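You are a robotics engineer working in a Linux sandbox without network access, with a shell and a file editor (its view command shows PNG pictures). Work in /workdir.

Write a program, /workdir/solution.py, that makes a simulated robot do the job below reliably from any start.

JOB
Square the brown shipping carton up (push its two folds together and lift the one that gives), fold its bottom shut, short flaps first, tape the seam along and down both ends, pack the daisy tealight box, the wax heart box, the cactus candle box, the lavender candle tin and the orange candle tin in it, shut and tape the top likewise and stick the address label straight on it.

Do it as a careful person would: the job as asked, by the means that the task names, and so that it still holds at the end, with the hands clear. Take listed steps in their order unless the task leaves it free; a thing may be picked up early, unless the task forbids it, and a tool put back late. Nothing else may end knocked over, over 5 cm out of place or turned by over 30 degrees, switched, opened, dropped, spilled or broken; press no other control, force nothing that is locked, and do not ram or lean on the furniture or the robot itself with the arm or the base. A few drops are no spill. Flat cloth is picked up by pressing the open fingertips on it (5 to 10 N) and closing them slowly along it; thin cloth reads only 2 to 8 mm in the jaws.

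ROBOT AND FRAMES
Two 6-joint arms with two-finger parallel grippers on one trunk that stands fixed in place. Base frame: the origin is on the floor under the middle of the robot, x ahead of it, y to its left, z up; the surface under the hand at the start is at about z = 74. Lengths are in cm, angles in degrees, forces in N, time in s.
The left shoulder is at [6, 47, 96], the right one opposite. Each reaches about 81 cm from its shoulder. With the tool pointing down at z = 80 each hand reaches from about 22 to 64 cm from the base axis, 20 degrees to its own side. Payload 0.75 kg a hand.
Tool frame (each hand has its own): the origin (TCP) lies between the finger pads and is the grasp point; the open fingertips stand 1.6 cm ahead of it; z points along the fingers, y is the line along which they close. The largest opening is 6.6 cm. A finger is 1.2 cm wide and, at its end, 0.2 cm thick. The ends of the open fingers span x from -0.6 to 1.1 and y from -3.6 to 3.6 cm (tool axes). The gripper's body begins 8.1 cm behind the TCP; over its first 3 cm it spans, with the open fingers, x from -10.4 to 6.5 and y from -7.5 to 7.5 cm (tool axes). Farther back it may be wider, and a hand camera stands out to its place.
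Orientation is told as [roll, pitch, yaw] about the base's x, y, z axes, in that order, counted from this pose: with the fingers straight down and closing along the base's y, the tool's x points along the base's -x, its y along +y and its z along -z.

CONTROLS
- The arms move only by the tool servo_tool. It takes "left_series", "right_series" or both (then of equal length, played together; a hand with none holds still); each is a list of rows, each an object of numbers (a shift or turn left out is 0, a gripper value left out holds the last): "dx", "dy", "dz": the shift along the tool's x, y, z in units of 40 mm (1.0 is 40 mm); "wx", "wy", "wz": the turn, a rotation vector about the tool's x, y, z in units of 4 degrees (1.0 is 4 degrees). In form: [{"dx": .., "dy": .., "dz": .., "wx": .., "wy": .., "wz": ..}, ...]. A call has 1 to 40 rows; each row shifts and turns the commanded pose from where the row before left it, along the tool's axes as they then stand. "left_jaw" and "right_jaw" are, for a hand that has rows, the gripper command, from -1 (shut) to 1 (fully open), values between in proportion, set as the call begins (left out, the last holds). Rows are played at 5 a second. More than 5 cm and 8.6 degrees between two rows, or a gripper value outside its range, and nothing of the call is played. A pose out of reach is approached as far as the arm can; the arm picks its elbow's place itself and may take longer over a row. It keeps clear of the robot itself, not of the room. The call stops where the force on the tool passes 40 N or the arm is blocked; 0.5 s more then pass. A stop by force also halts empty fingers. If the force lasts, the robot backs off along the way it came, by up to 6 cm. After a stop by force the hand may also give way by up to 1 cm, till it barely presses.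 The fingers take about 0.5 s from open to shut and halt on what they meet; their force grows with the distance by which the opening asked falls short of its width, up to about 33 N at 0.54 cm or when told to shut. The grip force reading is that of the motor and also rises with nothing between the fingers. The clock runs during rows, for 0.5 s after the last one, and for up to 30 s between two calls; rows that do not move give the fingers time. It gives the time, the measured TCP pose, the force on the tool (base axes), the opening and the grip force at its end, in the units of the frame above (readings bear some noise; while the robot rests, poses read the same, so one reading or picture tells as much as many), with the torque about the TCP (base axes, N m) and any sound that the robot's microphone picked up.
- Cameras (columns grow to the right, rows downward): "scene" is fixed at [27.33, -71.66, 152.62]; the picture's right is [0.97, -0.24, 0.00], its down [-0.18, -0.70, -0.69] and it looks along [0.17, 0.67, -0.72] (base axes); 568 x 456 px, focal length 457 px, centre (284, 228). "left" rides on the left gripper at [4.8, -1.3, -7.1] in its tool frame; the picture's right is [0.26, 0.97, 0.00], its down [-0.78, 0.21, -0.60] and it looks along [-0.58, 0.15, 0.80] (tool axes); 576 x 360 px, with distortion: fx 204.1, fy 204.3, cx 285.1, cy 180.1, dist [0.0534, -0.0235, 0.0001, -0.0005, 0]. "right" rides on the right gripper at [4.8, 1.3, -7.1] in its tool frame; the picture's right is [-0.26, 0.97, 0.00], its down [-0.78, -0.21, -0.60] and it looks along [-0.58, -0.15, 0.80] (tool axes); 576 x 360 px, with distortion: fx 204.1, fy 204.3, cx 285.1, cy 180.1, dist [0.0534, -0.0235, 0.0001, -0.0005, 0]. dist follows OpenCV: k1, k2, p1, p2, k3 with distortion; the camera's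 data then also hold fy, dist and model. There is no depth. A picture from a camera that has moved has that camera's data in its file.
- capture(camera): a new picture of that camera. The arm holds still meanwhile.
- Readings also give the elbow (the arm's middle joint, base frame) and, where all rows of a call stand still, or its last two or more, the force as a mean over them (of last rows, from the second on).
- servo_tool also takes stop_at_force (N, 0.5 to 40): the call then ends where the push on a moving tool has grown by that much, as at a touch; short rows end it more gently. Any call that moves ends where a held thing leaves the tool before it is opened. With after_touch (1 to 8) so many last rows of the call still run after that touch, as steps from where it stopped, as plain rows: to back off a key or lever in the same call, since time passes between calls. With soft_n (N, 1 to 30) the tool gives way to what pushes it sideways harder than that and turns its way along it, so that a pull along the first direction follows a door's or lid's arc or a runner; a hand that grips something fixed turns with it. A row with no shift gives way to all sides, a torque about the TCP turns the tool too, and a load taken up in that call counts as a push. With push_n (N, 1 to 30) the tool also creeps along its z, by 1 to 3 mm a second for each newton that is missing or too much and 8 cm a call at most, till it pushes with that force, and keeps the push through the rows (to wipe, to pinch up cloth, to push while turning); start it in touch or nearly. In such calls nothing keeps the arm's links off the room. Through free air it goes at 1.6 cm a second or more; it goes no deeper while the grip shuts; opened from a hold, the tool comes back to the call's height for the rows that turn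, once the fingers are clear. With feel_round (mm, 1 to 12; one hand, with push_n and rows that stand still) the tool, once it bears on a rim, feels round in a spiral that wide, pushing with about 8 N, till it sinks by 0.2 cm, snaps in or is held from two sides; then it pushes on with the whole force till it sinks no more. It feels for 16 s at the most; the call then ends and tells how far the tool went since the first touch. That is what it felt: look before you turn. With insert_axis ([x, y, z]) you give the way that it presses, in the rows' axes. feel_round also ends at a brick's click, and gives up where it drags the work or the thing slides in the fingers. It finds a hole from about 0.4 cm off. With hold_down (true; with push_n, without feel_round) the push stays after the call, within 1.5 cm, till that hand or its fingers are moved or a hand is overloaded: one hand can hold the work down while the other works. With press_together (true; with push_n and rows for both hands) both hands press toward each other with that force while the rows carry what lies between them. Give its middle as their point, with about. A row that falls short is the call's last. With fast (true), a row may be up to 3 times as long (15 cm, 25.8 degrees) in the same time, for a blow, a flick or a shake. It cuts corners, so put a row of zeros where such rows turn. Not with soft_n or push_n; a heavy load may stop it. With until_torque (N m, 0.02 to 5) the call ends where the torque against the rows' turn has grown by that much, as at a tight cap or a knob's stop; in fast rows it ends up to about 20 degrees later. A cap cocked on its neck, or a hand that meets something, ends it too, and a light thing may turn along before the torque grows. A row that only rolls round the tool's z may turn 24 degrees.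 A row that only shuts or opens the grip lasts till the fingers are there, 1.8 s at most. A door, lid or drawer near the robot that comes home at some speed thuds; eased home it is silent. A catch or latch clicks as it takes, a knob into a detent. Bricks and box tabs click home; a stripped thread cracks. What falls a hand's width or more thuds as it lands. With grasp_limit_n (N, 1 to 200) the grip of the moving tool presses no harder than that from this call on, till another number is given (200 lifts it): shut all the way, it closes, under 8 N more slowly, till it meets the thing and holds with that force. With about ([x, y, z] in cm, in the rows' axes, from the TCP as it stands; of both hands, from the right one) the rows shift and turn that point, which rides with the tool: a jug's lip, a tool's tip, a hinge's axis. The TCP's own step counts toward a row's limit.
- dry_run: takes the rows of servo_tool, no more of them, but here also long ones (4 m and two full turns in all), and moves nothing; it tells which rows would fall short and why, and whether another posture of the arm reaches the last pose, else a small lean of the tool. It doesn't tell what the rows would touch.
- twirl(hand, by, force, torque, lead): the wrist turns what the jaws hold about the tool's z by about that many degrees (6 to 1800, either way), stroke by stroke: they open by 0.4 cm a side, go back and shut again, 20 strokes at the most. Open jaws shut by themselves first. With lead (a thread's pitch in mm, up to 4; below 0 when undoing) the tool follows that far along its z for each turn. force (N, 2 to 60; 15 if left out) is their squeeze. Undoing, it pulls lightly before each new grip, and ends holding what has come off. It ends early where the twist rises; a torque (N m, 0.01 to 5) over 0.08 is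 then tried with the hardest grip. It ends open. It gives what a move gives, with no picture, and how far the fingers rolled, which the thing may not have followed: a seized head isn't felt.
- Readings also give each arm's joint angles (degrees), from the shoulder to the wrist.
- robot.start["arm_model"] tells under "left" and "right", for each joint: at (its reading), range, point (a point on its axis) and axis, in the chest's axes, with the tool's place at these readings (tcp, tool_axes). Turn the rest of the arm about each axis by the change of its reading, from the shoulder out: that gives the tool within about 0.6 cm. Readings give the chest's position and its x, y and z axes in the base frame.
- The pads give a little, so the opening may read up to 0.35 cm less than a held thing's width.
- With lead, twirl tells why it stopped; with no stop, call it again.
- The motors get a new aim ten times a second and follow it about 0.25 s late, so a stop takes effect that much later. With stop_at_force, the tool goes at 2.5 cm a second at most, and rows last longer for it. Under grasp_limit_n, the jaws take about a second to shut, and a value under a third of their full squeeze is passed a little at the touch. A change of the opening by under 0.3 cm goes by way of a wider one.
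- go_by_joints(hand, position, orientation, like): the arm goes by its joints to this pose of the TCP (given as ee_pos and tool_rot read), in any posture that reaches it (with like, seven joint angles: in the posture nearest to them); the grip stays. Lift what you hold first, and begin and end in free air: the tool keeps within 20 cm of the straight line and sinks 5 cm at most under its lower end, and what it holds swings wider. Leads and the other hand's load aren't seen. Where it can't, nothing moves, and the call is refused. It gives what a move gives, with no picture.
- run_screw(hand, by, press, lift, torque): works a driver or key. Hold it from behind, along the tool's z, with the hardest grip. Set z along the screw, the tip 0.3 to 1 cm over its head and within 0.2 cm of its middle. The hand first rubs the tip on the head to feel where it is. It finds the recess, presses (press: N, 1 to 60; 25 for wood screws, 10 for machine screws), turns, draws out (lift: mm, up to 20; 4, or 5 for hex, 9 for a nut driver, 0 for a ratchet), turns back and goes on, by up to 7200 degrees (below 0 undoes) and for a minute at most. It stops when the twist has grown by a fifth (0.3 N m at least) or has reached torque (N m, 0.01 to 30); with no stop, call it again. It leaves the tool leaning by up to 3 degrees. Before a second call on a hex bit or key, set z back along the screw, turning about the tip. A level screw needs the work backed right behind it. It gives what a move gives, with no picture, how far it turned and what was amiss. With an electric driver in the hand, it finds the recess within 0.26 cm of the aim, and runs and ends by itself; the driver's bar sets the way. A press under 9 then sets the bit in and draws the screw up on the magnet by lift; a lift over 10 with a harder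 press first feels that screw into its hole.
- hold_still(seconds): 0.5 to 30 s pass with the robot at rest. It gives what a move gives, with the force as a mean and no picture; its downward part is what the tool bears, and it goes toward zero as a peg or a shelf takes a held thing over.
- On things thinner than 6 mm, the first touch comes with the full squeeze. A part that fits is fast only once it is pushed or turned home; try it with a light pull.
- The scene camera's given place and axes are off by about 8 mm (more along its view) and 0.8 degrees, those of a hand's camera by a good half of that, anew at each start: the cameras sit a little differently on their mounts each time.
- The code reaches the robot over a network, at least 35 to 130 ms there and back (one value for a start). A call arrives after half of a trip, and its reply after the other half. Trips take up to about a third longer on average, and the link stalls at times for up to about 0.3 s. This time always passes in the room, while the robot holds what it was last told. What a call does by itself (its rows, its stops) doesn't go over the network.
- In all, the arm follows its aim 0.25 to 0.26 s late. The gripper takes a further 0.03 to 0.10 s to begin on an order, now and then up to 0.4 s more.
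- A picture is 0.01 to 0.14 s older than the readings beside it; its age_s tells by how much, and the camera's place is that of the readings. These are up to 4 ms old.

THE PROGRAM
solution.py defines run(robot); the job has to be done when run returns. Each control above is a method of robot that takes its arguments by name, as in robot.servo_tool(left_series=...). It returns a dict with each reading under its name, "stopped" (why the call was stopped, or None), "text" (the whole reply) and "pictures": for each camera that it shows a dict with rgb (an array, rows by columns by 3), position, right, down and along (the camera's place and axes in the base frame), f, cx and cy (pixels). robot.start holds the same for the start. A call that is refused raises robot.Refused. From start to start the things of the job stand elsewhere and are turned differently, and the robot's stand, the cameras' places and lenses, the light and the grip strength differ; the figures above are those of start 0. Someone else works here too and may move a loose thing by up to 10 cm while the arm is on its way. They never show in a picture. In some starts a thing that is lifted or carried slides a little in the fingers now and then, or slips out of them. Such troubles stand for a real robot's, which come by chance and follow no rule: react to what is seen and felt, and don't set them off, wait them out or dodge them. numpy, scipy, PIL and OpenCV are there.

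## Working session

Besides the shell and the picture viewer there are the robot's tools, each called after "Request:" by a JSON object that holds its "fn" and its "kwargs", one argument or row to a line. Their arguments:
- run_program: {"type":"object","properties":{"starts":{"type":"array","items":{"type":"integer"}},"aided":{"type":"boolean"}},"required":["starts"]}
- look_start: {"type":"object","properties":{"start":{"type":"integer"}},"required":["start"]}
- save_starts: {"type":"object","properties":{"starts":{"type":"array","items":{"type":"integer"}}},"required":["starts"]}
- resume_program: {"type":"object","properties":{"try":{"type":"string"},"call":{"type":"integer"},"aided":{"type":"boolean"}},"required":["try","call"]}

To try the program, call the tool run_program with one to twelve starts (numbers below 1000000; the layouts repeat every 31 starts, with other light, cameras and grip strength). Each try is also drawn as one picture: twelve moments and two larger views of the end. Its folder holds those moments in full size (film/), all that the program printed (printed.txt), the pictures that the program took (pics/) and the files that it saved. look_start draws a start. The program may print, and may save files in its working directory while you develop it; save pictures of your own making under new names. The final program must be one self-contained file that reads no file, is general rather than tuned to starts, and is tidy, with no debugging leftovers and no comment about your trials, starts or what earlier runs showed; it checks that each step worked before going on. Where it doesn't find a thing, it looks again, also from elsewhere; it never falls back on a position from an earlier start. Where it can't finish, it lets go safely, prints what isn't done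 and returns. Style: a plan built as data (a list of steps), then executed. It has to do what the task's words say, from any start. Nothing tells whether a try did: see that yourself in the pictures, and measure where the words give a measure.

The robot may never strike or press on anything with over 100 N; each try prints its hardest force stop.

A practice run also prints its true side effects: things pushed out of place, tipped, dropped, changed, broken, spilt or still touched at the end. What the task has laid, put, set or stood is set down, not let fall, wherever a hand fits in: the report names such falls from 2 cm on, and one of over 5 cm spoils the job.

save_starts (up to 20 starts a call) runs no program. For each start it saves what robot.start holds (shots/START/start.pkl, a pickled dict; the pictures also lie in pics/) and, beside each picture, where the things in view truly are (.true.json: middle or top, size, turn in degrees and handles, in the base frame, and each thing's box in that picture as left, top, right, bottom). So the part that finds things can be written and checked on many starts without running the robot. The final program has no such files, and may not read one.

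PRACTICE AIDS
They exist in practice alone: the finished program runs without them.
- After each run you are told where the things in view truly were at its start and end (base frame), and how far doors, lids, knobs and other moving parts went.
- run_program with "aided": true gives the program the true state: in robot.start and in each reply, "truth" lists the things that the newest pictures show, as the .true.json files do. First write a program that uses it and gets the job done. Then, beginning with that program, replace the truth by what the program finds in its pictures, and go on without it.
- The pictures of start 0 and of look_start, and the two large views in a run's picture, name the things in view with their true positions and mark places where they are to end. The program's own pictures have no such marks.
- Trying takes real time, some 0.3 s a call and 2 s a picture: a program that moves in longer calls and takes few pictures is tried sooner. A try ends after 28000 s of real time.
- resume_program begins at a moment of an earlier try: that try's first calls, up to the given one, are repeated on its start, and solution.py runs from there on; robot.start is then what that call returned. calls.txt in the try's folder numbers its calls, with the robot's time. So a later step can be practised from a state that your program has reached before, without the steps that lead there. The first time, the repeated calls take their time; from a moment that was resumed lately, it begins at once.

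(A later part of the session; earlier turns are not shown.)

Request:
{"fn": "run_program", "kwargs": {
  "starts": [18,21,23,9,22,29],
  "aided": true
}}

```text
start 18: the program ran to its end; ended at 767 s after 365 calls; force stops 1, the hardest at 40 N; side effects: none; picture: runs/063_start18/film.png
truly, at the start (base frame, cm): brown shipping carton middle [39.7, -12.4, 74.2], turned -82.0 degrees; daisy tealight box middle [39.8, 20.1, 75.2], turned -25.0 degrees; brown shipping carton inside top [35.3, -13.1, 82.8], turned -82.0 degrees; wax heart box middle [28.7, 15.2, 75.3], turned -85.0 degrees; cactus candle box middle [30.0, 6.1, 76.0], turned -100.0 degrees; lavender candle tin middle [43.9, 6.1, 75.9], turned 92.0 degrees; orange candle tin middle [54.2, 25.0, 75.9], turned -9.0 degrees; address label middle [53.0, 10.6, 81.5], turned -80.0 degrees; brown shipping carton left bottom flap middle [30.3, -10.3, 74.9], turned to 0.0 degrees (shut 90.0, open 0.0); brown shipping carton front bottom flap middle [30.5, -13.8, 74.2], turned to 0.0 degrees (shut 90.0, open 0.0); brown shipping carton left wall middle [39.2, -9.0, 74.9], turned to 2.0 degrees (shut 90.0, open 0.0); brown shipping carton back bottom flap middle [33.0, -30.6, 75.2], turned to 0.0 degrees (shut 90.0, open 0.0); brown shipping carton back wall middle [42.2, -29.3, 75.2], turned to 178.0 degrees (shut 90.0, open 0.0); brown shipping carton left top flap middle [48.1, -7.7, 74.9], turned to 0.0 degrees (shut 90.0, open 0.0); label feeder middle [55.6, 11.0, 77.7], turned -80.0 degrees; brown shipping carton front top flap middle [49.0, -11.1, 74.2], turned to 0.0 degrees (shut 90.0, open 0.0)
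truly, at the end (base frame, cm): brown shipping carton middle [32.7, -22.1, 87.6], turned -51.0 degrees; daisy tealight box middle [39.8, 20.1, 75.2], turned -25.0 degrees; brown shipping carton inside top [39.4, -16.6, 92.1], turned -51.0 degrees; wax heart box middle [28.7, 15.2, 75.3], turned -85.0 degrees; cactus candle box middle [30.0, 6.1, 76.0], turned -100.0 degrees; lavender candle tin middle [43.9, 6.1, 75.9], turned 92.0 degrees; orange candle tin middle [54.2, 25.0, 75.9], turned -9.0 degrees; address label middle [53.0, 10.6, 81.5], turned -80.0 degrees; label feeder middle [55.6, 11.0, 77.7], turned -80.0 degrees; brown shipping carton back wall middle [46.4, -11.3, 87.6], turned to 91.3 degrees (shut 90.0, open 0.0); brown shipping carton back bottom flap middle [43.0, -14.1, 92.7], turned to 90.3 degrees (shut 90.0, open 0.0); brown shipping carton left wall middle [31.8, -7.3, 87.6], turned to 88.7 degrees (shut 90.0, open 0.0); brown shipping carton back top flap middle [46.4, -11.3, 78.3], turned to -0.3 degrees (shut 90.0, open 0.0); brown shipping carton right bottom flap middle [44.6, -22.7, 92.3], turned to 90.3 degrees (shut 90.0, open 0.0); brown shipping carton left top flap middle [31.8, -7.3, 78.7], turned to 0.0 degrees (shut 90.0, open 0.0); brown shipping carton front bottom flap middle [36.0, -19.3, 92.7], turned to 90.3 degrees (shut 90.0, open 0.0)
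truly, parts that move: brown shipping carton left bottom flap turns from 90 (shut) to 0 (open) degrees: 0 at the start, 0 to 155.6 on the way, 93.8 at the end; brown shipping carton front bottom flap turns from 90 (shut) to 0 (open) degrees: 0 at the start, 0 to 90.6 on the way, 90.3 at the end; brown shipping carton left wall turns from 90 (shut) to 0 (open) degrees: 2 at the start, 2 to 135 on the way, 88.7 at the end; brown shipping carton back bottom flap turns from 90 (shut) to 0 (open) degrees: 0 at the start, 0 to 90.5 on the way, 90.3 at the end; brown shipping carton back wall turns from 90 (shut) to 0 (open) degrees: 178 at the start, 45 to 178 on the way, 91.3 at the end; brown shipping carton left top flap turns from 90 (shut) to 0 (open) degrees: 0 at the start, 0 to 0 on the way, 0 at the end; brown shipping carton front top flap turns from 90 (shut) to 0 (open) degrees: 0 at the start, -0.3 to 6.4 on the way, 2.3 at the end; brown shipping carton back top flap turns from 90 (shut) to 0 (open) degrees: 0 at the start, -4.5 to 1.6 on the way, -0.3 at the end
Could not square the carton up: a move ended early: stopped in row 2 (left hand): the force on the tool passed its limit at 40 N (the readings are from after the stop); the commanded pose is now the measured one.
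Could not tape the bottom: the tape gun has not followed the carton.
Could not tape the bottom: the tape gun has not followed the carton.
Could not tape the bottom: the tape gun has not followed the carton.
Could not tape the bottom: the tape has parted.

start 21: the program ran to its end; ended at 1759 s after 917 calls; force stops 2, the hardest at 40 N; side effects: parcel gun on the floor; picture: runs/063_start21/film.png
truly, at the start (base frame, cm): daisy tealight box middle [40.4, 10.0, 75.2], turned 85.0 degrees; brown shipping carton inside top [46.7, -18.0, 82.8], turned -96.0 degrees; wax heart box middle [30.9, 9.6, 75.3], turned -54.0 degrees; cactus candle box middle [32.2, -2.2, 76.0], turned -49.0 degrees; lavender candle tin middle [47.1, -1.5, 75.9], turned -106.0 degrees; orange candle tin middle [51.3, 14.8, 75.9], turned 28.0 degrees; address label middle [55.8, 3.0, 81.5], turned -90.0 degrees; brown shipping carton front bottom flap middle [41.8, -17.5, 74.2], turned to 0.0 degrees (shut 90.0, open 0.0); brown shipping carton left bottom flap middle [42.6, -14.1, 74.9], turned to 0.0 degrees (shut 90.0, open 0.0); brown shipping carton back bottom flap middle [40.1, -34.4, 75.2], turned to 0.0 degrees (shut 90.0, open 0.0); label feeder middle [58.4, 3.0, 77.7], turned -90.0 degrees; brown shipping carton left wall middle [51.5, -15.0, 74.9], turned to 2.0 degrees (shut 90.0, open 0.0); brown shipping carton right bottom flap middle [40.1, -38.0, 74.5], turned to -0.0 degrees (shut 90.0, open 0.0); brown shipping carton back wall middle [49.4, -35.4, 75.2], turned to 178.0 degrees (shut 90.0, open 0.0); brown shipping carton right wall middle [49.0, -38.9, 74.5], turned to 2.0 degrees (shut 90.0, open 0.0); brown shipping carton left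 top flap middle [60.4, -15.9, 74.9], turned to 0.0 degrees (shut 90.0, open 0.0)
truly, at the end (base frame, cm): brown shipping carton middle [44.0, -12.1, 79.2], turned -46.0 degrees; address label middle [55.8, 3.0, 81.5], turned -90.0 degrees; brown shipping carton right top flap middle [43.2, -23.8, 83.9], turned to 90.0 degrees (shut 90.0, open 0.0); brown shipping carton right wall middle [46.2, -27.0, 79.2], turned to 89.9 degrees (shut 90.0, open 0.0); brown shipping carton front top flap middle [40.9, -15.1, 84.3], turned to 90.3 degrees (shut 90.0, open 0.0); brown shipping carton back top flap middle [34.6, -21.2, 84.3], turned to 90.3 degrees (shut 90.0, open 0.0); brown shipping carton left top flap middle [32.3, -12.5, 83.9], turned to 90.0 degrees (shut 90.0, open 0.0); carton leaflet middle [78.7, -29.0, 87.3], turned -90.0 degrees; brown shipping carton back wall middle [31.5, -24.2, 79.2], turned to 90.1 degrees (shut 90.0, open 0.0); brown shipping carton left wall middle [29.3, -9.3, 79.2], turned to 89.9 degrees (shut 90.0, open 0.0); label feeder middle [58.4, 3.0, 77.7], turned -90.0 degrees
truly, parts that move: brown shipping carton front bottom flap turns from 90 (shut) to 0 (open) degrees: 0 at the start, 0 to 90.4 on the way, 90 at the end; brown shipping carton left bottom flap turns from 90 (shut) to 0 (open) degrees: 0 at the start, 0 to 150.4 on the way, 89.7 at the end; brown shipping carton back bottom flap turns from 90 (shut) to 0 (open) degrees: 0 at the start, 0 to 90.4 on the way, 90 at the end; brown shipping carton left wall turns from 90 (shut) to 0 (open) degrees: 2 at the start, 2 to 135 on the way, 89.9 at the end; brown shipping carton right bottom flap turns from 90 (shut) to 0 (open) degrees: -0 at the start, -0 to 149.8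 on the way, 89.8 at the end; brown shipping carton back wall turns from 90 (shut) to 0 (open) degrees: 178 at the start, 45 to 178 on the way, 90.1 at the end; brown shipping carton right wall turns from 90 (shut) to 0 (open) degrees: 2 at the start, 2 to 135 on the way, 89.9 at the end; brown shipping carton left top flap turns from 90 (shut) to 0 (open) degrees: 0 at the start, -0.5 to 141.5 on the way, 90 at the end
Could not fold the bottom's long flaps: the long flaps do not lie flat.
Could not tape the bottom: the right arm does not reach [ 66.1 -38.7  97.7] (joints [ -9.  69.  11.  65.  99. -17.]).
Could not tape the top: the tape gun has not followed the carton.
Could not free the right hand: a move ended early: stopped in row 5 (right hand): the force on the tool passed its limit at 40 N (the readings are from after the stop); the commanded pose is now the measured one.
Could not see how things stand: the tape gun is not to be seen.
Could not fold the top's long flaps: a move ended early: stopped in row 7 (right hand): the force on the tool passed its limit at 40 N (the readings are from after the stop); the commanded pose is now the measured one.
Could not free the right hand: the right arm does not reach [ 32.5 -18.7  91.7] (joints [  48.   -1.  125.   -6.   32. -171.]).
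Could not see how things stand: the tape gun is not to be seen.
Could not tape the top: the tape gun has been moved.
Could not see how things stand: the tape gun is not to be seen.
Could not tape the top: the tape gun has been moved.
Could not see how things stand: the tape gun is not to be seen.
Could not tape the top: the tape gun has been moved.
Could not see how things stand: the tape gun is not to be seen.

start 23: the program ran to its end; ended at 791 s after 384 calls; force stops 1, the hardest at 40 N; side effects: none; picture: runs/063_start23/film.png
truly, at the start (base frame, cm): brown shipping carton middle [33.6, -16.0, 74.2], turned -75.0 degrees; daisy tealight box middle [36.7, 13.6, 75.2], turned 92.0 degrees; brown shipping carton inside top [29.3, -17.1, 82.8], turned -75.0 degrees; wax heart box middle [29.1, 18.8, 75.3], turned -86.0 degrees; cactus candle box middle [30.8, 4.1, 76.0], turned 165.0 degrees; lavender candle tin middle [39.9, 4.4, 75.9], turned 172.0 degrees; orange candle tin middle [51.8, 20.1, 75.9], turned 46.0 degrees; address label middle [49.1, 7.5, 81.5], turned -90.0 degrees; brown shipping carton back top flap middle [47.2, -29.9, 75.2], turned to 0.0 degrees (shut 90.0, open 0.0); brown shipping carton back wall middle [38.1, -32.3, 75.2], turned to 178.0 degrees (shut 90.0, open 0.0); brown shipping carton back bottom flap middle [29.1, -34.8, 75.2], turned to 0.0 degrees (shut 90.0, open 0.0); brown shipping carton front top flap middle [42.7, -13.5, 74.2], turned to 0.0 degrees (shut 90.0, open 0.0); brown shipping carton left top flap middle [41.4, -10.2, 74.9], turned to 0.0 degrees (shut 90.0, open 0.0); label feeder middle [51.7, 7.5, 77.7], turned -90.0 degrees; red tape gun middle [43.0, -54.8, 76.9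], turned -12.0 degrees; brown shipping carton left wall middle [32.7, -12.6, 74.9], turned to 2.0 degrees (shut 90.0, open 0.0)
truly, at the end (base frame, cm): brown shipping carton middle [45.8, -17.5, 87.6], turned -21.0 degrees; daisy tealight box middle [36.7, 13.6, 75.2], turned 92.0 degrees; brown shipping carton inside top [49.0, -9.4, 92.1], turned -21.0 degrees; wax heart box middle [29.1, 18.8, 75.3], turned -86.0 degrees; cactus candle box middle [42.6, 22.3, 76.0], turned -120.0 degrees; lavender candle tin middle [39.7, 4.8, 75.9], turned 173.0 degrees; orange candle tin middle [51.8, 20.1, 75.9], turned 46.0 degrees; address label middle [49.1, 7.5, 81.5], turned -90.0 degrees; brown shipping carton front bottom flap middle [47.4, -13.5, 92.7], turned to 90.4 degrees (shut 90.0, open 0.0); red tape gun middle [48.0, -22.9, 76.9], turned 167.0 degrees; brown shipping carton left bottom flap middle [41.9, -6.8, 92.0], turned to 93.8 degrees (shut 90.0, open 0.0); brown shipping carton right wall middle [60.6, -14.0, 87.6], turned to 88.0 degrees (shut 90.0, open 0.0); brown shipping carton front top flap middle [45.9, -17.4, 78.3], turned to 2.2 degrees (shut 90.0, open 0.0); brown shipping carton left wall middle [38.0, -5.1, 87.6], turned to 88.0 degrees (shut 90.0, open 0.0); brown shipping carton back bottom flap middle [51.2, -5.6, 92.7], turned to 90.3 degrees (shut 90.0, open 0.0); brown shipping carton right top flap middle [60.6, -14.0, 78.7], turned to -0.0 degrees (shut 90.0, open 0.0)
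truly, parts that move: brown shipping carton back top flap turns from 90 (shut) to 0 (open) degrees: 0 at the start, -3.7 to 7.2 on the way, -1.3 at the end; brown shipping carton back wall turns from 90 (shut) to 0 (open) degrees: 178 at the start, 45 to 178 on the way, 92 at the end; brown shipping carton back bottom flap turns from 90 (shut) to 0 (open) degrees: 0 at the start, 0 to 90.4 on the way, 90.3 at the end; brown shipping carton front top flap turns from 90 (shut) to 0 (open) degrees: 0 at the start, -4.1 to 6.7 on the way, 2.2 at the end; brown shipping carton left top flap turns from 90 (shut) to 0 (open) degrees: 0 at the start, 0 to 0.4 on the way, 0.4 at the end; brown shipping carton left wall turns from 90 (shut) to 0 (open) degrees: 2 at the start, 2 to 135 on the way, 88 at the end; brown shipping carton left bottom flap turns from 90 (shut) to 0 (open) degrees: 0 at the start, 0 to 156.2 on the way, 93.8 at the end; brown shipping carton front bottom flap turns from 90 (shut) to 0 (open) degrees: 0 at the start, 0 to 90.4 on the way, 90.4 at the end
Could not tape the bottom: the tape gun has not followed the carton.
Could not tape the bottom: the tape has parted.
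Could not tape the bottom: the tape gun has not followed the carton.
Could not free the right hand: a move ended early: stopped in row 4 (right hand): the force on the tool passed its limit at 40 N (the readings are from after the stop); the commanded pose is now the measured one.
Could not see how things stand: the tape gun is not to be seen.
Could not tape the bottom: the tape gun has been moved.
Could not see how things stand: the tape gun is not to be seen.

start 9: the program ran to its end; ended at 528 s after 288 calls; force stops 2, the hardest at 40 N; side effects: none; picture: runs/063_start9/film.png
truly, at the start (base frame, cm): daisy tealight box middle [39.7, 15.6, 75.2], turned 93.0 degrees; brown shipping carton inside top [37.5, -24.8, 82.8], turned -74.0 degrees; wax heart box middle [30.1, 13.8, 75.3], turned -80.0 degrees; cactus candle box middle [31.2, 2.4, 76.0], turned -76.0 degrees; lavender candle tin middle [45.0, 0.9, 75.9], turned -30.0 degrees; orange candle tin middle [56.1, 13.6, 75.9], turned -94.0 degrees; address label middle [56.6, 1.5, 81.5], turned -91.0 degrees; brown shipping carton left bottom flap middle [32.2, -22.8, 74.9], turned to 0.0 degrees (shut 90.0, open 0.0); brown shipping carton left wall middle [40.8, -20.2, 74.9], turned to 2.0 degrees (shut 90.0, open 0.0); brown shipping carton front bottom flap middle [32.8, -26.2, 74.2], turned to 0.0 degrees (shut 90.0, open 0.0); brown shipping carton left top flap middle [49.4, -17.7, 74.9], turned to 0.0 degrees (shut 90.0, open 0.0); brown shipping carton front top flap middle [50.8, -20.9, 74.2], turned to 0.0 degrees (shut 90.0, open 0.0); brown shipping carton back bottom flap middle [37.6, -42.5, 75.2], turned to 0.0 degrees (shut 90.0, open 0.0); brown shipping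 carton back wall middle [46.6, -39.9, 75.2], turned to 178.0 degrees (shut 90.0, open 0.0); brown shipping carton right bottom flap middle [39.0, -45.8, 74.5], turned to -0.0 degrees (shut 90.0, open 0.0); brown shipping carton back top flap middle [55.6, -37.2, 75.2], turned to 0.0 degrees (shut 90.0, open 0.0)
truly, at the end (base frame, cm): brown shipping carton middle [32.3, -23.9, 87.6], turned -23.0 degrees; daisy tealight box middle [39.7, 15.6, 75.2], turned 93.0 degrees; brown shipping carton inside top [35.6, -15.9, 92.1], turned -23.0 degrees; wax heart box middle [30.1, 13.8, 75.3], turned -80.0 degrees; cactus candle box middle [31.2, 2.4, 76.0], turned -75.0 degrees; lavender candle tin middle [49.7, 20.0, 75.9], turned -17.0 degrees; orange candle tin middle [56.1, 13.6, 75.9], turned -94.0 degrees; address label middle [56.6, 1.5, 81.5], turned -91.0 degrees; brown shipping carton left bottom flap middle [27.4, -13.2, 96.6], turned to 0.0 degrees (shut 90.0, open 0.0); brown shipping carton front bottom flap middle [32.3, -23.9, 97.0], turned to 0.3 degrees (shut 90.0, open 0.0); label feeder middle [59.2, 1.5, 77.7], turned -91.0 degrees; brown shipping carton left wall middle [27.4, -13.2, 87.6], turned to 65.4 degrees (shut 90.0, open 0.0); brown shipping carton back bottom flap middle [44.9, -12.0, 97.0], turned to 0.0 degrees (shut 90.0, open 0.0); brown shipping carton back wall middle [44.9, -12.0, 87.6], turned to 114.6 degrees (shut 90.0, open 0.0); brown shipping carton right bottom flap middle [49.8, -22.7, 96.6], turned to -0.0 degrees (shut 90.0, open 0.0); brown shipping carton back top flap middle [44.9, -12.0, 78.3], turned to 0.1 degrees (shut 90.0, open 0.0)
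truly, parts that move: brown shipping carton left bottom flap turns from 90 (shut) to 0 (open) degrees: 0 at the start, 0 to 0 on the way, 0 at the end; brown shipping carton left wall turns from 90 (shut) to 0 (open) degrees: 2 at the start, 2 to 135 on the way, 65.4 at the end; brown shipping carton front bottom flap turns from 90 (shut) to 0 (open) degrees: 0 at the start, 0 to 0.3 on the way, 0.3 at the end; brown shipping carton left top flap turns from 90 (shut) to 0 (open) degrees: 0 at the start, 0 to 0 on the way, 0 at the end; brown shipping carton front top flap turns from 90 (shut) to 0 (open) degrees: 0 at the start, 0 to 1.2 on the way, 0.9 at the end; brown shipping carton back bottom flap turns from 90 (shut) to 0 (open) degrees: 0 at the start, 0 to 0 on the way, 0 at the end; brown shipping carton back wall turns from 90 (shut) to 0 (open) degrees: 178 at the start, 45 to 178 on the way, 114.6 at the end; brown shipping carton right bottom flap turns from 90 (shut) to 0 (open) degrees: -0 at the start, -0 to -0 on the way, -0 at the end
Could not square the carton up: a move ended early: stopped in row 7 (left hand): the force on the tool passed its limit at 40 N (the readings are from after the stop); the commanded pose is now the measured one.
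Could not square the carton up: a move ended early: stopped in row 7 (left hand): the force on the tool passed its limit at 40 N (the readings are from after the stop); the commanded pose is now the measured one.
Could not stand the carton bottom up: the right arm does not reach [ 54.9 -24.7  90.1] (joints [ 12.  71.  11.  41. 118.  41.]).
Could not stand the carton bottom up: the right arm does not reach [ 55.  -24.7  90.1] (joints [ 12.  71.  11.  41. 118.  41.]).
Could not stand the carton bottom up: the right arm does not reach [ 55.  -24.7  90.1] (joints [ 12.  71.  11.  41. 118.  41.]).
Could not stand the carton bottom up: the right arm does not reach [ 55.  -24.7  90.1] (joints [ 12.  71.  11.  41. 118.  41.]).

start 22: the program ran to its end; ended at 1592 s after 821 calls; force stops 2, the hardest at 40 N; side effects: none; picture: runs/063_start22/film.png
truly, at the start (base frame, cm): brown shipping carton middle [42.4, -0.6, 74.2], turned -91.0 degrees; daisy tealight box middle [42.6, 29.7, 75.2], turned -119.0 degrees; brown shipping carton inside top [37.9, -0.5, 82.8], turned -91.0 degrees; wax heart box middle [32.7, 27.5, 75.3], turned 169.0 degrees; cactus candle box middle [35.4, 17.6, 76.0], turned 12.0 degrees; lavender candle tin middle [44.1, 18.1, 75.9], turned 27.0 degrees; orange candle tin middle [60.9, 29.1, 75.9], turned 97.0 degrees; address label middle [57.5, 16.8, 81.5], turned -94.0 degrees; brown shipping carton front bottom flap middle [33.0, -0.4, 74.2], turned to 0.0 degrees (shut 90.0, open 0.0); brown shipping carton left bottom flap middle [33.5, 3.1, 74.9], turned to 0.0 degrees (shut 90.0, open 0.0); brown shipping carton left wall middle [42.5, 2.9, 74.9], turned to 2.0 degrees (shut 90.0, open 0.0); brown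 shipping carton back bottom flap middle [32.7, -17.4, 75.2], turned to 0.0 degrees (shut 90.0, open 0.0); brown shipping carton back wall middle [42.1, -17.6, 75.2], turned to 178.0 degrees (shut 90.0, open 0.0); brown shipping carton left top flap middle [51.5, 2.8, 74.9], turned to 0.0 degrees (shut 90.0, open 0.0); brown shipping carton front top flap middle [51.8, -0.8, 74.2], turned to 0.0 degrees (shut 90.0, open 0.0); brown shipping carton back top flap middle [51.5, -17.8, 75.2], turned to 0.0 degrees (shut 90.0, open 0.0)
truly, at the end (base frame, cm): brown shipping carton middle [45.9, -11.6, 79.2], turned -50.0 degrees; address label middle [57.5, 16.8, 81.5], turned -94.0 degrees; brown shipping carton right top flap middle [44.2, -23.3, 83.9], turned to 90.0 degrees (shut 90.0, open 0.0); brown shipping carton right wall middle [47.0, -26.6, 79.2], turned to 89.6 degrees (shut 90.0, open 0.0); brown shipping carton left top flap middle [34.2, -11.1, 83.9], turned to 90.0 degrees (shut 90.0, open 0.0); brown shipping carton front top flap middle [42.6, -14.4, 84.3], turned to 90.3 degrees (shut 90.0, open 0.0); brown shipping carton back top flap middle [35.9, -20.0, 84.3], turned to 90.3 degrees (shut 90.0, open 0.0); brown shipping carton left wall middle [31.5, -7.8, 79.2], turned to 89.6 degrees (shut 90.0, open 0.0); brown shipping carton back wall middle [32.6, -22.8, 79.2], turned to 90.4 degrees (shut 90.0, open 0.0); red tape gun middle [24.1, 6.6, 76.9], turned -76.0 degrees; carton leaflet middle [77.9, -22.4, 87.3], turned -92.0 degrees; label feeder middle [60.1, 16.6, 77.7], turned -94.0 degrees
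truly, parts that move: brown shipping carton front bottom flap turns from 90 (shut) to 0 (open) degrees: 0 at the start, -0.5 to 90.5 on the way, 90.1 at the end; brown shipping carton left bottom flap turns from 90 (shut) to 0 (open) degrees: 0 at the start, 0 to 150.4 on the way, 89.8 at the end; brown shipping carton left wall turns from 90 (shut) to 0 (open) degrees: 2 at the start, 2 to 135 on the way, 89.6 at the end; brown shipping carton back bottom flap turns from 90 (shut) to 0 (open) degrees: 0 at the start, -0.5 to 90.6 on the way, 90 at the end; brown shipping carton back wall turns from 90 (shut) to 0 (open) degrees: 178 at the start, 45 to 178 on the way, 90.4 at the end; brown shipping carton left top flap turns from 90 (shut) to 0 (open) degrees: 0 at the start, 0 to 141.2 on the way, 90 at the end; brown shipping carton front top flap turns from 90 (shut) to 0 (open) degrees: 0 at the start, -88.9 to 90.3 on the way, 90.3 at the end; brown shipping carton back top flap turns from 90 (shut) to 0 (open) degrees: 0 at the start, -92.7 to 90.3 on the way, 90.3 at the end
Could not tape the bottom: the tape has parted.
Could not open the top wide: a move ended early: out of reach.
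Could not tape the top: the tape gun has not followed the carton.
Could not free the right hand: a move ended early: stopped in row 3 (right hand): the force on the tool passed its limit at 40 N (the readings are from after the stop); the commanded pose is now the measured one.
Could not see how things stand: a move ended early: stopped in row 3 (right hand): the force on the tool passed its limit at 40 N (the readings are from after the stop); the commanded pose is now the measured one.
Could not tape the top: the tape gun has been moved.
Could not see how things stand: the tape gun is not to be seen.
Could not tape the top: the tape gun has been moved.
Could not see how things stand: the tape gun is not to be seen.
Could not tape the top: the tape gun has been moved.
Could not see how things stand: the tape gun is not to be seen.

start 29: the program ran to its end; ended at 1488 s after 799 calls; force stops 1, the hardest at 40 N; side effects: parcel gun on the floor; picture: runs/063_start29/film.png
truly, at the start (base frame, cm): brown shipping carton middle [43.7, -13.8, 74.2], turned -73.0 degrees; daisy tealight box middle [51.2, 17.9, 75.2], turned 176.0 degrees; brown shipping carton inside top [39.4, -15.2, 82.8], turned -73.0 degrees; wax heart box middle [36.0, 11.6, 75.3], turned -28.0 degrees; cactus candle box middle [45.5, 9.3, 76.0], turned -84.0 degrees; lavender candle tin middle [53.4, 9.1, 75.9], turned 93.0 degrees; orange candle tin middle [64.3, 19.6, 75.9], turned -35.0 degrees; address label middle [62.9, 6.9, 81.5], turned -96.0 degrees; brown shipping carton left bottom flap middle [34.0, -13.1, 74.9], turned to 0.0 degrees (shut 90.0, open 0.0); brown shipping carton front bottom flap middle [34.7, -16.6, 74.2], turned to 0.0 degrees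 (shut 90.0, open 0.0); brown shipping carton left wall middle [42.6, -10.5, 74.9], turned to 2.0 degrees (shut 90.0, open 0.0); brown shipping carton left top flap middle [51.2, -7.8, 74.9], turned to 0.0 degrees (shut 90.0, open 0.0); brown shipping carton front top flap middle [52.6, -11.1, 74.2], turned to 0.0 degrees (shut 90.0, open 0.0); brown shipping carton back bottom flap middle [39.7, -32.8, 75.2], turned to 0.0 degrees (shut 90.0, open 0.0); brown shipping carton back wall middle [48.7, -30.1, 75.2], turned to 178.0 degrees (shut 90.0, open 0.0); brown shipping carton right bottom flap middle [41.1, -36.1, 74.5], turned to -0.0 degrees (shut 90.0, open 0.0)
truly, at the end (base frame, cm): brown shipping carton middle [46.3, -5.7, 79.2], turned -37.0 degrees; address label middle [62.9, 6.9, 81.5], turned -96.0 degrees; brown shipping carton right top flap middle [47.4, -17.3, 83.9], turned to 90.0 degrees (shut 90.0, open 0.0); brown shipping carton right wall middle [50.9, -20.0, 79.2], turned to 90.0 degrees (shut 90.0, open 0.0); brown shipping carton front top flap middle [43.7, -9.2, 84.3], turned to 90.3 degrees (shut 90.0, open 0.0); brown shipping carton left top flap middle [34.8, -7.9, 83.9], turned to 90.0 degrees (shut 90.0, open 0.0); brown shipping carton back top flap middle [38.5, -16.1, 84.3], turned to 90.3 degrees (shut 90.0, open 0.0); brown shipping carton left wall middle [31.4, -5.3, 79.2], turned to 90.0 degrees (shut 90.0, open 0.0); brown shipping carton back wall middle [35.9, -19.6, 79.2], turned to 90.0 degrees (shut 90.0, open 0.0); carton leaflet middle [82.8, -29.3, 87.3], turned -84.0 degrees; label feeder middle [65.4, 6.6, 77.7], turned -96.0 degrees
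truly, parts that move: brown shipping carton left bottom flap turns from 90 (shut) to 0 (open) degrees: 0 at the start, 0 to 155 on the way, 89.8 at the end; brown shipping carton front bottom flap turns from 90 (shut) to 0 (open) degrees: 0 at the start, -0.6 to 90.5 on the way, 90.1 at the end; brown shipping carton left wall turns from 90 (shut) to 0 (open) degrees: 2 at the start, 2 to 135 on the way, 90 at the end; brown shipping carton left top flap turns from 90 (shut) to 0 (open) degrees: 0 at the start, 0 to 141.2 on the way, 90 at the end; brown shipping carton front top flap turns from 90 (shut) to 0 (open) degrees: 0 at the start, -90 to 90.3 on the way, 90.3 at the end; brown shipping carton back bottom flap turns from 90 (shut) to 0 (open) degrees: 0 at the start, -0.4 to 90.6 on the way, 90 at the end; brown shipping carton back wall turns from 90 (shut) to 0 (open) degrees: 178 at the start, 45 to 178 on the way, 90 at the end; brown shipping carton right bottom flap turns from 90 (shut) to 0 (open) degrees: -0 at the start, -0 to 150.2 on the way, 89.8 at the end
Could not tape the top: the tape gun has not followed the carton.
Could not free the right hand: a move ended early: out of reach.
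Could not see how things stand: the tape gun is not to be seen.
Could not fold the top's long flaps: a move ended early: stopped in row 3 (left hand): the force on the tool passed its limit at 40 N (the readings are from after the stop) (hand on the other arm); the commanded pose is now the measured one.
Could not free the right hand: the right arm does not reach [ 36.5 -12.3  90.4] (joints [ 47.  10. 114.   7.  26. 169.]).
Could not see how things stand: the tape gun is not to be seen.
Could not tape the top: the tape gun has been moved.
Could not see how things stand: the tape gun is not to be seen.
Could not tape the top: the tape gun has been moved.
Could not see how things stand: the tape gun is not to be seen.
Could not tape the top: the tape gun has been moved.
Could not see how things stand: the tape gun is not to be seen.
```

```bash
cd /workdir && cat > dev/tr <<'E'
#!/bin/bash
# dev/tr [run] : troubles only, with the step they happened in
cd /workdir; N=9999 W=${W:-210} dev/lg $1 | awk '/^== mark/{s=$3" "$4" step "$7} /####|FAILED|FINISHED|ABORT|^wall/{print} /TROUBLE|TEXT/{print "  ["s"] "$0}'
E
chmod +x dev/tr; dev/tr
```

```text
#### runs/063_start18
  [48 t=108.2 step 4:]  TEXT 55 ['stopped in row 2 (left hand): the force on the tool passed its limit at 40 N (the readings are from after the stop); the commanded pose is now the measured one']
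  [48 t=108.2 step 4:] #56 !!TROUBLE a move ended early: stopped in row 2 (left hand): the force on the tool passed its limit at 40 N (the readings are from after the stop); the commanded pose is now the measured one ['square_up', 't
  [146 t=313.9 step 8:] #166 !!TROUBLE the tape gun has not followed the carton ['tape_seam', 'lay_tape'] d=[-0.1 -0.5 0] dyaw=2 tilt 90 lW 90 B:95,?,90,90 T:0,?,?,-4
  [202 t=427.5 step 8:] #223 !!TROUBLE the tape gun has not followed the carton ['tape_seam', 'lay_tape'] d=[-0.2 -0.5 0] dyaw=3 tilt 90 lW 91 B:94,?,90,90 T:0,?,?,-4
  [258 t=538.5 step 8:] #284 !!TROUBLE the tape gun has not followed the carton ['tape_seam', 'lay_tape'] d=[0 -0.2 0] dyaw=1 tilt 90 lW 91 B:94,?,90,90 T:0,?,?,-4
  [319 t=662.9 step 8:] #344 !!TROUBLE the tape has parted ['tape_seam', 'lay_tape'] d=[0.4 -0.6 0] dyaw=1 tilt 90 lW 89 B:94,?,90,90 T:0,?,?,-2
FAILED fold the bottom's long flaps
wall 597 cpu 41
#### runs/063_start21
  [159 t=351.3 step 7:] #172 !!TROUBLE the long flaps do not lie flat ['fold_long_flaps'] d=[-0.2 -3.9 0] dyaw=0 tilt 91 lW 91 rW 91 B:?,90,56,84 T:?,0,-2,17
  [211 t=436.7 step 8:] #221 !!TROUBLE the right arm does not reach [66.1 -38.7 97.7] (joints [-9 69 11 65 99 -17]) ['tape_seam', 'travel', 'joints_for'] d=[-0 0.6 0] dyaw=0 tilt 90 B:92,92,90,90 T:0,?,?,2
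  [649 t=1291.4 step 21:] #685 !!TROUBLE the tape gun has not followed the carton ['tape_seam', 'lay_tape'] d=[-0.1 0 -0] dyaw=1 tilt 90 lW 90 rW 90 B:?,?,?,? T:90,90,90,90
  [649 t=1291.4 step 21:]  TEXT 688 ['stopped in row 5 (right hand): the force on the tool passed its limit at 40 N (the readings are from after the stop); the commanded pose is now the measured one']
  [649 t=1291.4 step 21:] #689 !!TROUBLE a move ended early: stopped in row 5 (right hand): the force on the tool passed its limit at 40 N (the readings are from after the stop); the commanded pose is now the measured one ['let_go', 'pu
  [649 t=1291.4 step 21:]  TEXT 694 ['heard: thud']
  [649 t=1291.4 step 21:] #719 !!TROUBLE the tape gun is not to be seen ['take_stock', 'survey_table', 'find'] d=[-0.2 -0.1 -0] dyaw=0 tilt 90 lW 90 rW 90 B:?,?,?,? T:90,90,90,90
  [649 t=1291.4 step 21:]  TEXT 733 ['stopped in row 7 (right hand): the force on the tool passed its limit at 40 N (the readings are from after the stop); the commanded pose is now the measured one']
  [649 t=1291.4 step 21:] #734 !!TROUBLE a move ended early: stopped in row 7 (right hand): the force on the tool passed its limit at 40 N (the readings are from after the stop); the commanded pose is now the measured one ['fold_long_fl
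  [649 t=1291.4 step 21:] #735 !!TROUBLE the right arm does not reach [32.5 -18.7 91.7] (joints [48 -1 125 -6 32 -171]) ['back_off', 'move', 'stroke', 'joints_for'] d=[0.3 3.1 -0] dyaw=3 tilt 90 lW 90 rW 90 B:?,?,?,? T:90,90,90,90
  [649 t=1291.4 step 21:] #770 !!TROUBLE the tape gun is not to be seen ['take_stock', 'survey_table', 'find'] d=[-0.3 -0 -0] dyaw=0 tilt 90 lW 90 rW 90 B:?,?,?,? T:90,90,90,90
  [786 t=1541.9 step 21:] #789 !!TROUBLE the tape gun has been moved ['tape_seam', 'take_gun', 'hover_over'] d=[-0.3 -0 -0] dyaw=0 tilt 90 rW 90 B:?,?,?,? T:90,90,90,90
  [786 t=1541.9 step 21:] #819 !!TROUBLE the tape gun is not to be seen ['take_stock', 'survey_table', 'find'] d=[-0.3 -0.1 -0] dyaw=0 tilt 90 lW 90 rW 90 B:?,?,?,? T:90,90,90,90
  [835 t=1626.0 step 21:] #838 !!TROUBLE the tape gun has been moved ['tape_seam', 'take_gun', 'hover_over'] d=[-0.3 -0.1 -0] dyaw=0 tilt 90 rW 90 B:?,?,?,? T:90,90,90,90
  [835 t=1626.0 step 21:] #868 !!TROUBLE the tape gun is not to be seen ['take_stock', 'survey_table', 'find'] d=[-0.3 -0.1 -0] dyaw=0 tilt 90 lW 90 rW 90 B:?,?,?,? T:90,90,90,90
  [884 t=1709.2 step 21:] #887 !!TROUBLE the tape gun has been moved ['tape_seam', 'take_gun', 'hover_over'] d=[-0.3 -0.1 -0] dyaw=0 tilt 90 rW 90 B:?,?,?,? T:90,90,90,90
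  [884 t=1709.2 step 21:] #917 !!TROUBLE the tape gun is not to be seen ['take_stock', 'survey_table', 'find'] d=[-0.3 -0.1 -0] dyaw=0 tilt 90 lW 90 rW 90 B:?,?,?,? T:90,90,90,90
FAILED fold the top's long flaps
wall 1372 cpu 86
#### runs/063_start22
  [133 t=306.5 step 8:] #165 !!TROUBLE the tape has parted ['tape_seam', 'lay_tape'] d=[-0.1 -0.2 0] dyaw=0 tilt 90 lW 89 B:95,?,90,91 T:1,?,?,-2
  [291 t=615.2 step 12:]  TEXT 293 ['right hand out of reach, approached as far as the arm can: row 33 (row 33: the arm would meet the other arm; short by 0.6 cm and 2.0 degrees)']
  [291 t=615.2 step 12:] #294 !!TROUBLE a move ended early: out of reach ['open_wide', 'approach', 'travel', 'play'] d=[-0.3 -0.2 -0] dyaw=0 tilt 90 lW 89 B:91,?,90,90 T:1,0,1,1
  [625 t=1253.3 step 21:] #663 !!TROUBLE the tape gun has not followed the carton ['tape_seam', 'lay_tape'] d=[-0.5 -0.1 -0] dyaw=0 tilt 90 lW 90 rW 90 B:?,?,?,? T:90,90,90,90
  [625 t=1253.3 step 21:]  TEXT 666 ['stopped in row 3 (right hand): the force on the tool passed its limit at 40 N (the readings are from after the stop); the commanded pose is now the measured one']
  [625 t=1253.3 step 21:] #667 !!TROUBLE a move ended early: stopped in row 3 (right hand): the force on the tool passed its limit at 40 N (the readings are from after the stop); the commanded pose is now the measured one ['let_go', 'pu
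  [625 t=1253.3 step 21:]  TEXT 670 ['stopped in row 3 (right hand): the force on the tool passed its limit at 40 N (the readings are from after the stop); the commanded pose is now the measured one']
  [625 t=1253.3 step 21:] #671 !!TROUBLE a move ended early: stopped in row 3 (right hand): the force on the tool passed its limit at 40 N (the readings are from after the stop); the commanded pose is now the measured one ['take_stock',
  [686 t=1372.9 step 21:] #690 !!TROUBLE the tape gun has been moved ['tape_seam', 'take_gun', 'hover_over'] d=[-0.2 -0.2 -0] dyaw=1 tilt 90 lW 90 rW 90 B:?,?,?,? T:90,90,90,90
  [686 t=1372.9 step 21:] #723 !!TROUBLE the tape gun is not to be seen ['take_stock', 'survey_table', 'find'] d=[-0.5 -0.1 -0] dyaw=0 tilt 90 lW 90 rW 90 B:?,?,?,? T:90,90,90,90
  [739 t=1464.2 step 21:] #743 !!TROUBLE the tape gun has been moved ['tape_seam', 'take_gun', 'hover_over'] d=[-0.5 -0.1 -0] dyaw=0 tilt 90 lW 90 rW 90 B:?,?,?,? T:90,90,90,90
  [739 t=1464.2 step 21:] #772 !!TROUBLE the tape gun is not to be seen ['take_stock', 'survey_table', 'find'] d=[-0.6 -0.2 -0] dyaw=0 tilt 90 lW 90 rW 90 B:?,?,?,? T:90,90,90,90
  [788 t=1545.3 step 21:] #792 !!TROUBLE the tape gun has been moved ['tape_seam', 'take_gun', 'hover_over'] d=[-0.6 -0.2 -0] dyaw=0 tilt 90 lW 90 rW 90 B:?,?,?,? T:90,90,90,90
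  [788 t=1545.3 step 21:] #821 !!TROUBLE the tape gun is not to be seen ['take_stock', 'survey_table', 'find'] d=[-0.5 -0.2 -0] dyaw=0 tilt 90 lW 90 rW 90 B:?,?,?,? T:90,90,90,90
FAILED fold the top's long flaps
wall 1291 cpu 76
#### runs/063_start23
  [131 t=298.1 step 8:] #152 !!TROUBLE the tape gun has not followed the carton ['tape_seam', 'lay_tape'] d=[0.6 -0.2 0] dyaw=-1 tilt 90 lW 88 B:94,92,90,90 T:0,?,?,?
  [188 t=411.7 step 8:] #220 !!TROUBLE the tape has parted ['tape_seam', 'lay_tape'] d=[0.5 -0.3 0] dyaw=0 tilt 90 lW 88 B:94,?,90,90 T:0,?,?,-1
  [258 t=566.9 step 8:] #294 !!TROUBLE the tape gun has not followed the carton ['tape_seam', 'lay_tape'] d=[-5.3 -6.1 0.2] dyaw=23 tilt 90 lW 88 B:94,92,90,90 T:0,?,?,?
  [258 t=566.9 step 8:]  TEXT 297 ['stopped in row 4 (right hand): the force on the tool passed its limit at 40 N (the readings are from after the stop); the commanded pose is now the measured one']
  [258 t=566.9 step 8:] #298 !!TROUBLE a move ended early: stopped in row 4 (right hand): the force on the tool passed its limit at 40 N (the readings are from after the stop); the commanded pose is now the measured one ['let_go', 'pu
  [258 t=566.9 step 8:]  TEXT 302 ['heard: thud']
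  [258 t=566.9 step 8:] #332 !!TROUBLE the tape gun is not to be seen ['take_stock', 'survey_table', 'find'] d=[0.3 -0.2 0] dyaw=0 tilt 90 lW 88 B:94,92,90,90 T:?,?,2,?
  [347 t=726.5 step 8:] #351 !!TROUBLE the tape gun has been moved ['tape_seam', 'take_gun', 'hover_over'] d=[0.3 0.5 0] dyaw=0 tilt 90 lW 88 B:94,?,90,90 T:0,?,7,-4
  [347 t=726.5 step 8:] #384 !!TROUBLE the tape gun is not to be seen ['take_stock', 'survey_table', 'find'] d=[0.3 -0.3 0] dyaw=0 tilt 90 lW 88 rW 88 B:94,?,90,90 T:?,0,2,?
FAILED fold the bottom's long flaps
wall 658 cpu 36
#### runs/063_start29
  [538 t=1076.9 step 21:] #576 !!TROUBLE the tape gun has not followed the carton ['tape_seam', 'lay_tape'] d=[0.5 0.3 -0] dyaw=1 tilt 90 lW 90 rW 90 B:?,?,?,? T:90,90,90,90
  [538 t=1076.9 step 21:]  TEXT 579 ['right hand out of reach, approached as far as the arm can: row 23 (row 23: the arm is stretched; short by 2.9 cm and 3.0 degrees)']
  [538 t=1076.9 step 21:] #580 !!TROUBLE a move ended early: out of reach ['let_go', 'put_back', 'travel', 'play'] d=[0.5 0.3 -0] dyaw=1 tilt 90 lW 90 rW 90 B:?,?,?,? T:90,90,90,90
  [538 t=1076.9 step 21:]  TEXT 584 ['heard: thud, thud']
  [538 t=1076.9 step 21:] #609 !!TROUBLE the tape gun is not to be seen ['take_stock', 'survey_table', 'find'] d=[0.4 0.2 -0] dyaw=1 tilt 90 lW 90 rW 90 B:?,?,?,? T:90,90,90,90
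  [538 t=1076.9 step 21:]  TEXT 623 ['stopped in row 3 (left hand): the force on the tool passed its limit at 40 N (the readings are from after the stop) (hand on the other arm); the commanded pose is now the measured one']
  [538 t=1076.9 step 21:] #624 !!TROUBLE a move ended early: stopped in row 3 (left hand): the force on the tool passed its limit at 40 N (the readings are from after the stop) (hand on the other arm); the commanded pose is now the meas
  [538 t=1076.9 step 21:] #625 !!TROUBLE the right arm does not reach [36.5 -12.3 90.4] (joints [47 10 114 7 26 169]) ['back_off', 'move', 'stroke', 'joints_for'] d=[0.2 0.3 -0] dyaw=1 tilt 90 lW 90 rW 90 B:?,?,?,? T:90,90,90,90
  [538 t=1076.9 step 21:] #658 !!TROUBLE the tape gun is not to be seen ['take_stock', 'survey_table', 'find'] d=[0.4 0.2 -0] dyaw=1 tilt 90 lW 90 rW 90 B:?,?,?,? T:90,90,90,90
  [673 t=1306.4 step 21:] #676 !!TROUBLE the tape gun has been moved ['tape_seam', 'take_gun', 'hover_over'] d=[0.5 0.1 -0] dyaw=0 tilt 90 rW 90 B:?,?,?,90 T:90,90,90,90
  [673 t=1306.4 step 21:] #705 !!TROUBLE the tape gun is not to be seen ['take_stock', 'survey_table', 'find'] d=[0.5 0.2 -0] dyaw=0 tilt 90 lW 90 rW 90 B:?,?,?,? T:90,90,90,90
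  [720 t=1374.8 step 21:] #723 !!TROUBLE the tape gun has been moved ['tape_seam', 'take_gun', 'hover_over'] d=[0.5 0.2 -0] dyaw=0 tilt 90 rW 90 B:?,?,?,90 T:90,90,90,90
  [720 t=1374.8 step 21:] #752 !!TROUBLE the tape gun is not to be seen ['take_stock', 'survey_table', 'find'] d=[0.5 0.2 -0] dyaw=0 tilt 90 lW 90 rW 90 B:?,?,?,? T:90,90,90,90
  [767 t=1445.4 step 21:] #770 !!TROUBLE the tape gun has been moved ['tape_seam', 'take_gun', 'hover_over'] d=[0.5 0.2 -0] dyaw=0 tilt 90 rW 90 B:?,?,?,? T:90,90,90,90
  [767 t=1445.4 step 21:] #799 !!TROUBLE the tape gun is not to be seen ['take_stock', 'survey_table', 'find'] d=[0.5 0.2 -0] dyaw=0 tilt 90 lW 90 rW 90 B:?,?,?,? T:90,90,90,90
FAILED fold the top's long flaps
wall 1178 cpu 70
#### runs/063_start9
  [78 t=182.4 step 4:]  TEXT 85 ['stopped in row 7 (left hand): the force on the tool passed its limit at 40 N (the readings are from after the stop); the commanded pose is now the measured one']
  [78 t=182.4 step 4:] #86 !!TROUBLE a move ended early: stopped in row 7 (left hand): the force on the tool passed its limit at 40 N (the readings are from after the stop); the commanded pose is now the measured one ['square_up', 't
  [108 t=231.2 step 4:]  TEXT 115 ['stopped in row 7 (left hand): the force on the tool passed its limit at 40 N (the readings are from after the stop); the commanded pose is now the measured one']
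  [108 t=231.2 step 4:] #116 !!TROUBLE a move ended early: stopped in row 7 (left hand): the force on the tool passed its limit at 40 N (the readings are from after the stop); the commanded pose is now the measured one ['square_up', '
  [157 t=337.2 step 5:] #190 !!TROUBLE the right arm does not reach [54.9 -24.7 90.1] (joints [12 71 11 41 118 41]) ['stand_bottom_up', 'bring_to', 'carry', 'travel', 'joints_for'] d=[-0.4 0.4 0] dyaw=0 tilt 90 lW 65 rW 65 B:0,0,0,0 T
  [212 t=431.6 step 5:] #218 !!TROUBLE the right arm does not reach [55 -24.7 90.1] (joints [12 71 11 41 118 41]) ['stand_bottom_up', 'bring_to', 'carry', 'travel', 'joints_for'] d=[-0.3 0.5 0] dyaw=0 tilt 90 lW 65 rW 65 B:0,0,0,0 T:0
  [237 t=464.4 step 5:] #243 !!TROUBLE the right arm does not reach [55 -24.7 90.1] (joints [12 71 11 41 118 41]) ['stand_bottom_up', 'bring_to', 'carry', 'travel', 'joints_for'] d=[-0.3 0.4 0] dyaw=0 tilt 90 lW 65 rW 65 B:0,0,0,0 T:0
  [268 t=502.7 step 5:] #274 !!TROUBLE the right arm does not reach [55 -24.7 90.1] (joints [12 71 11 41 118 41]) ['stand_bottom_up', 'bring_to', 'carry', 'travel', 'joints_for'] d=[-0.3 0.4 0] dyaw=0 tilt 90 lW 65 rW 65 B:0,0,0,0 T:0
FAILED make room for the carton
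wall 360 cpu 36
```

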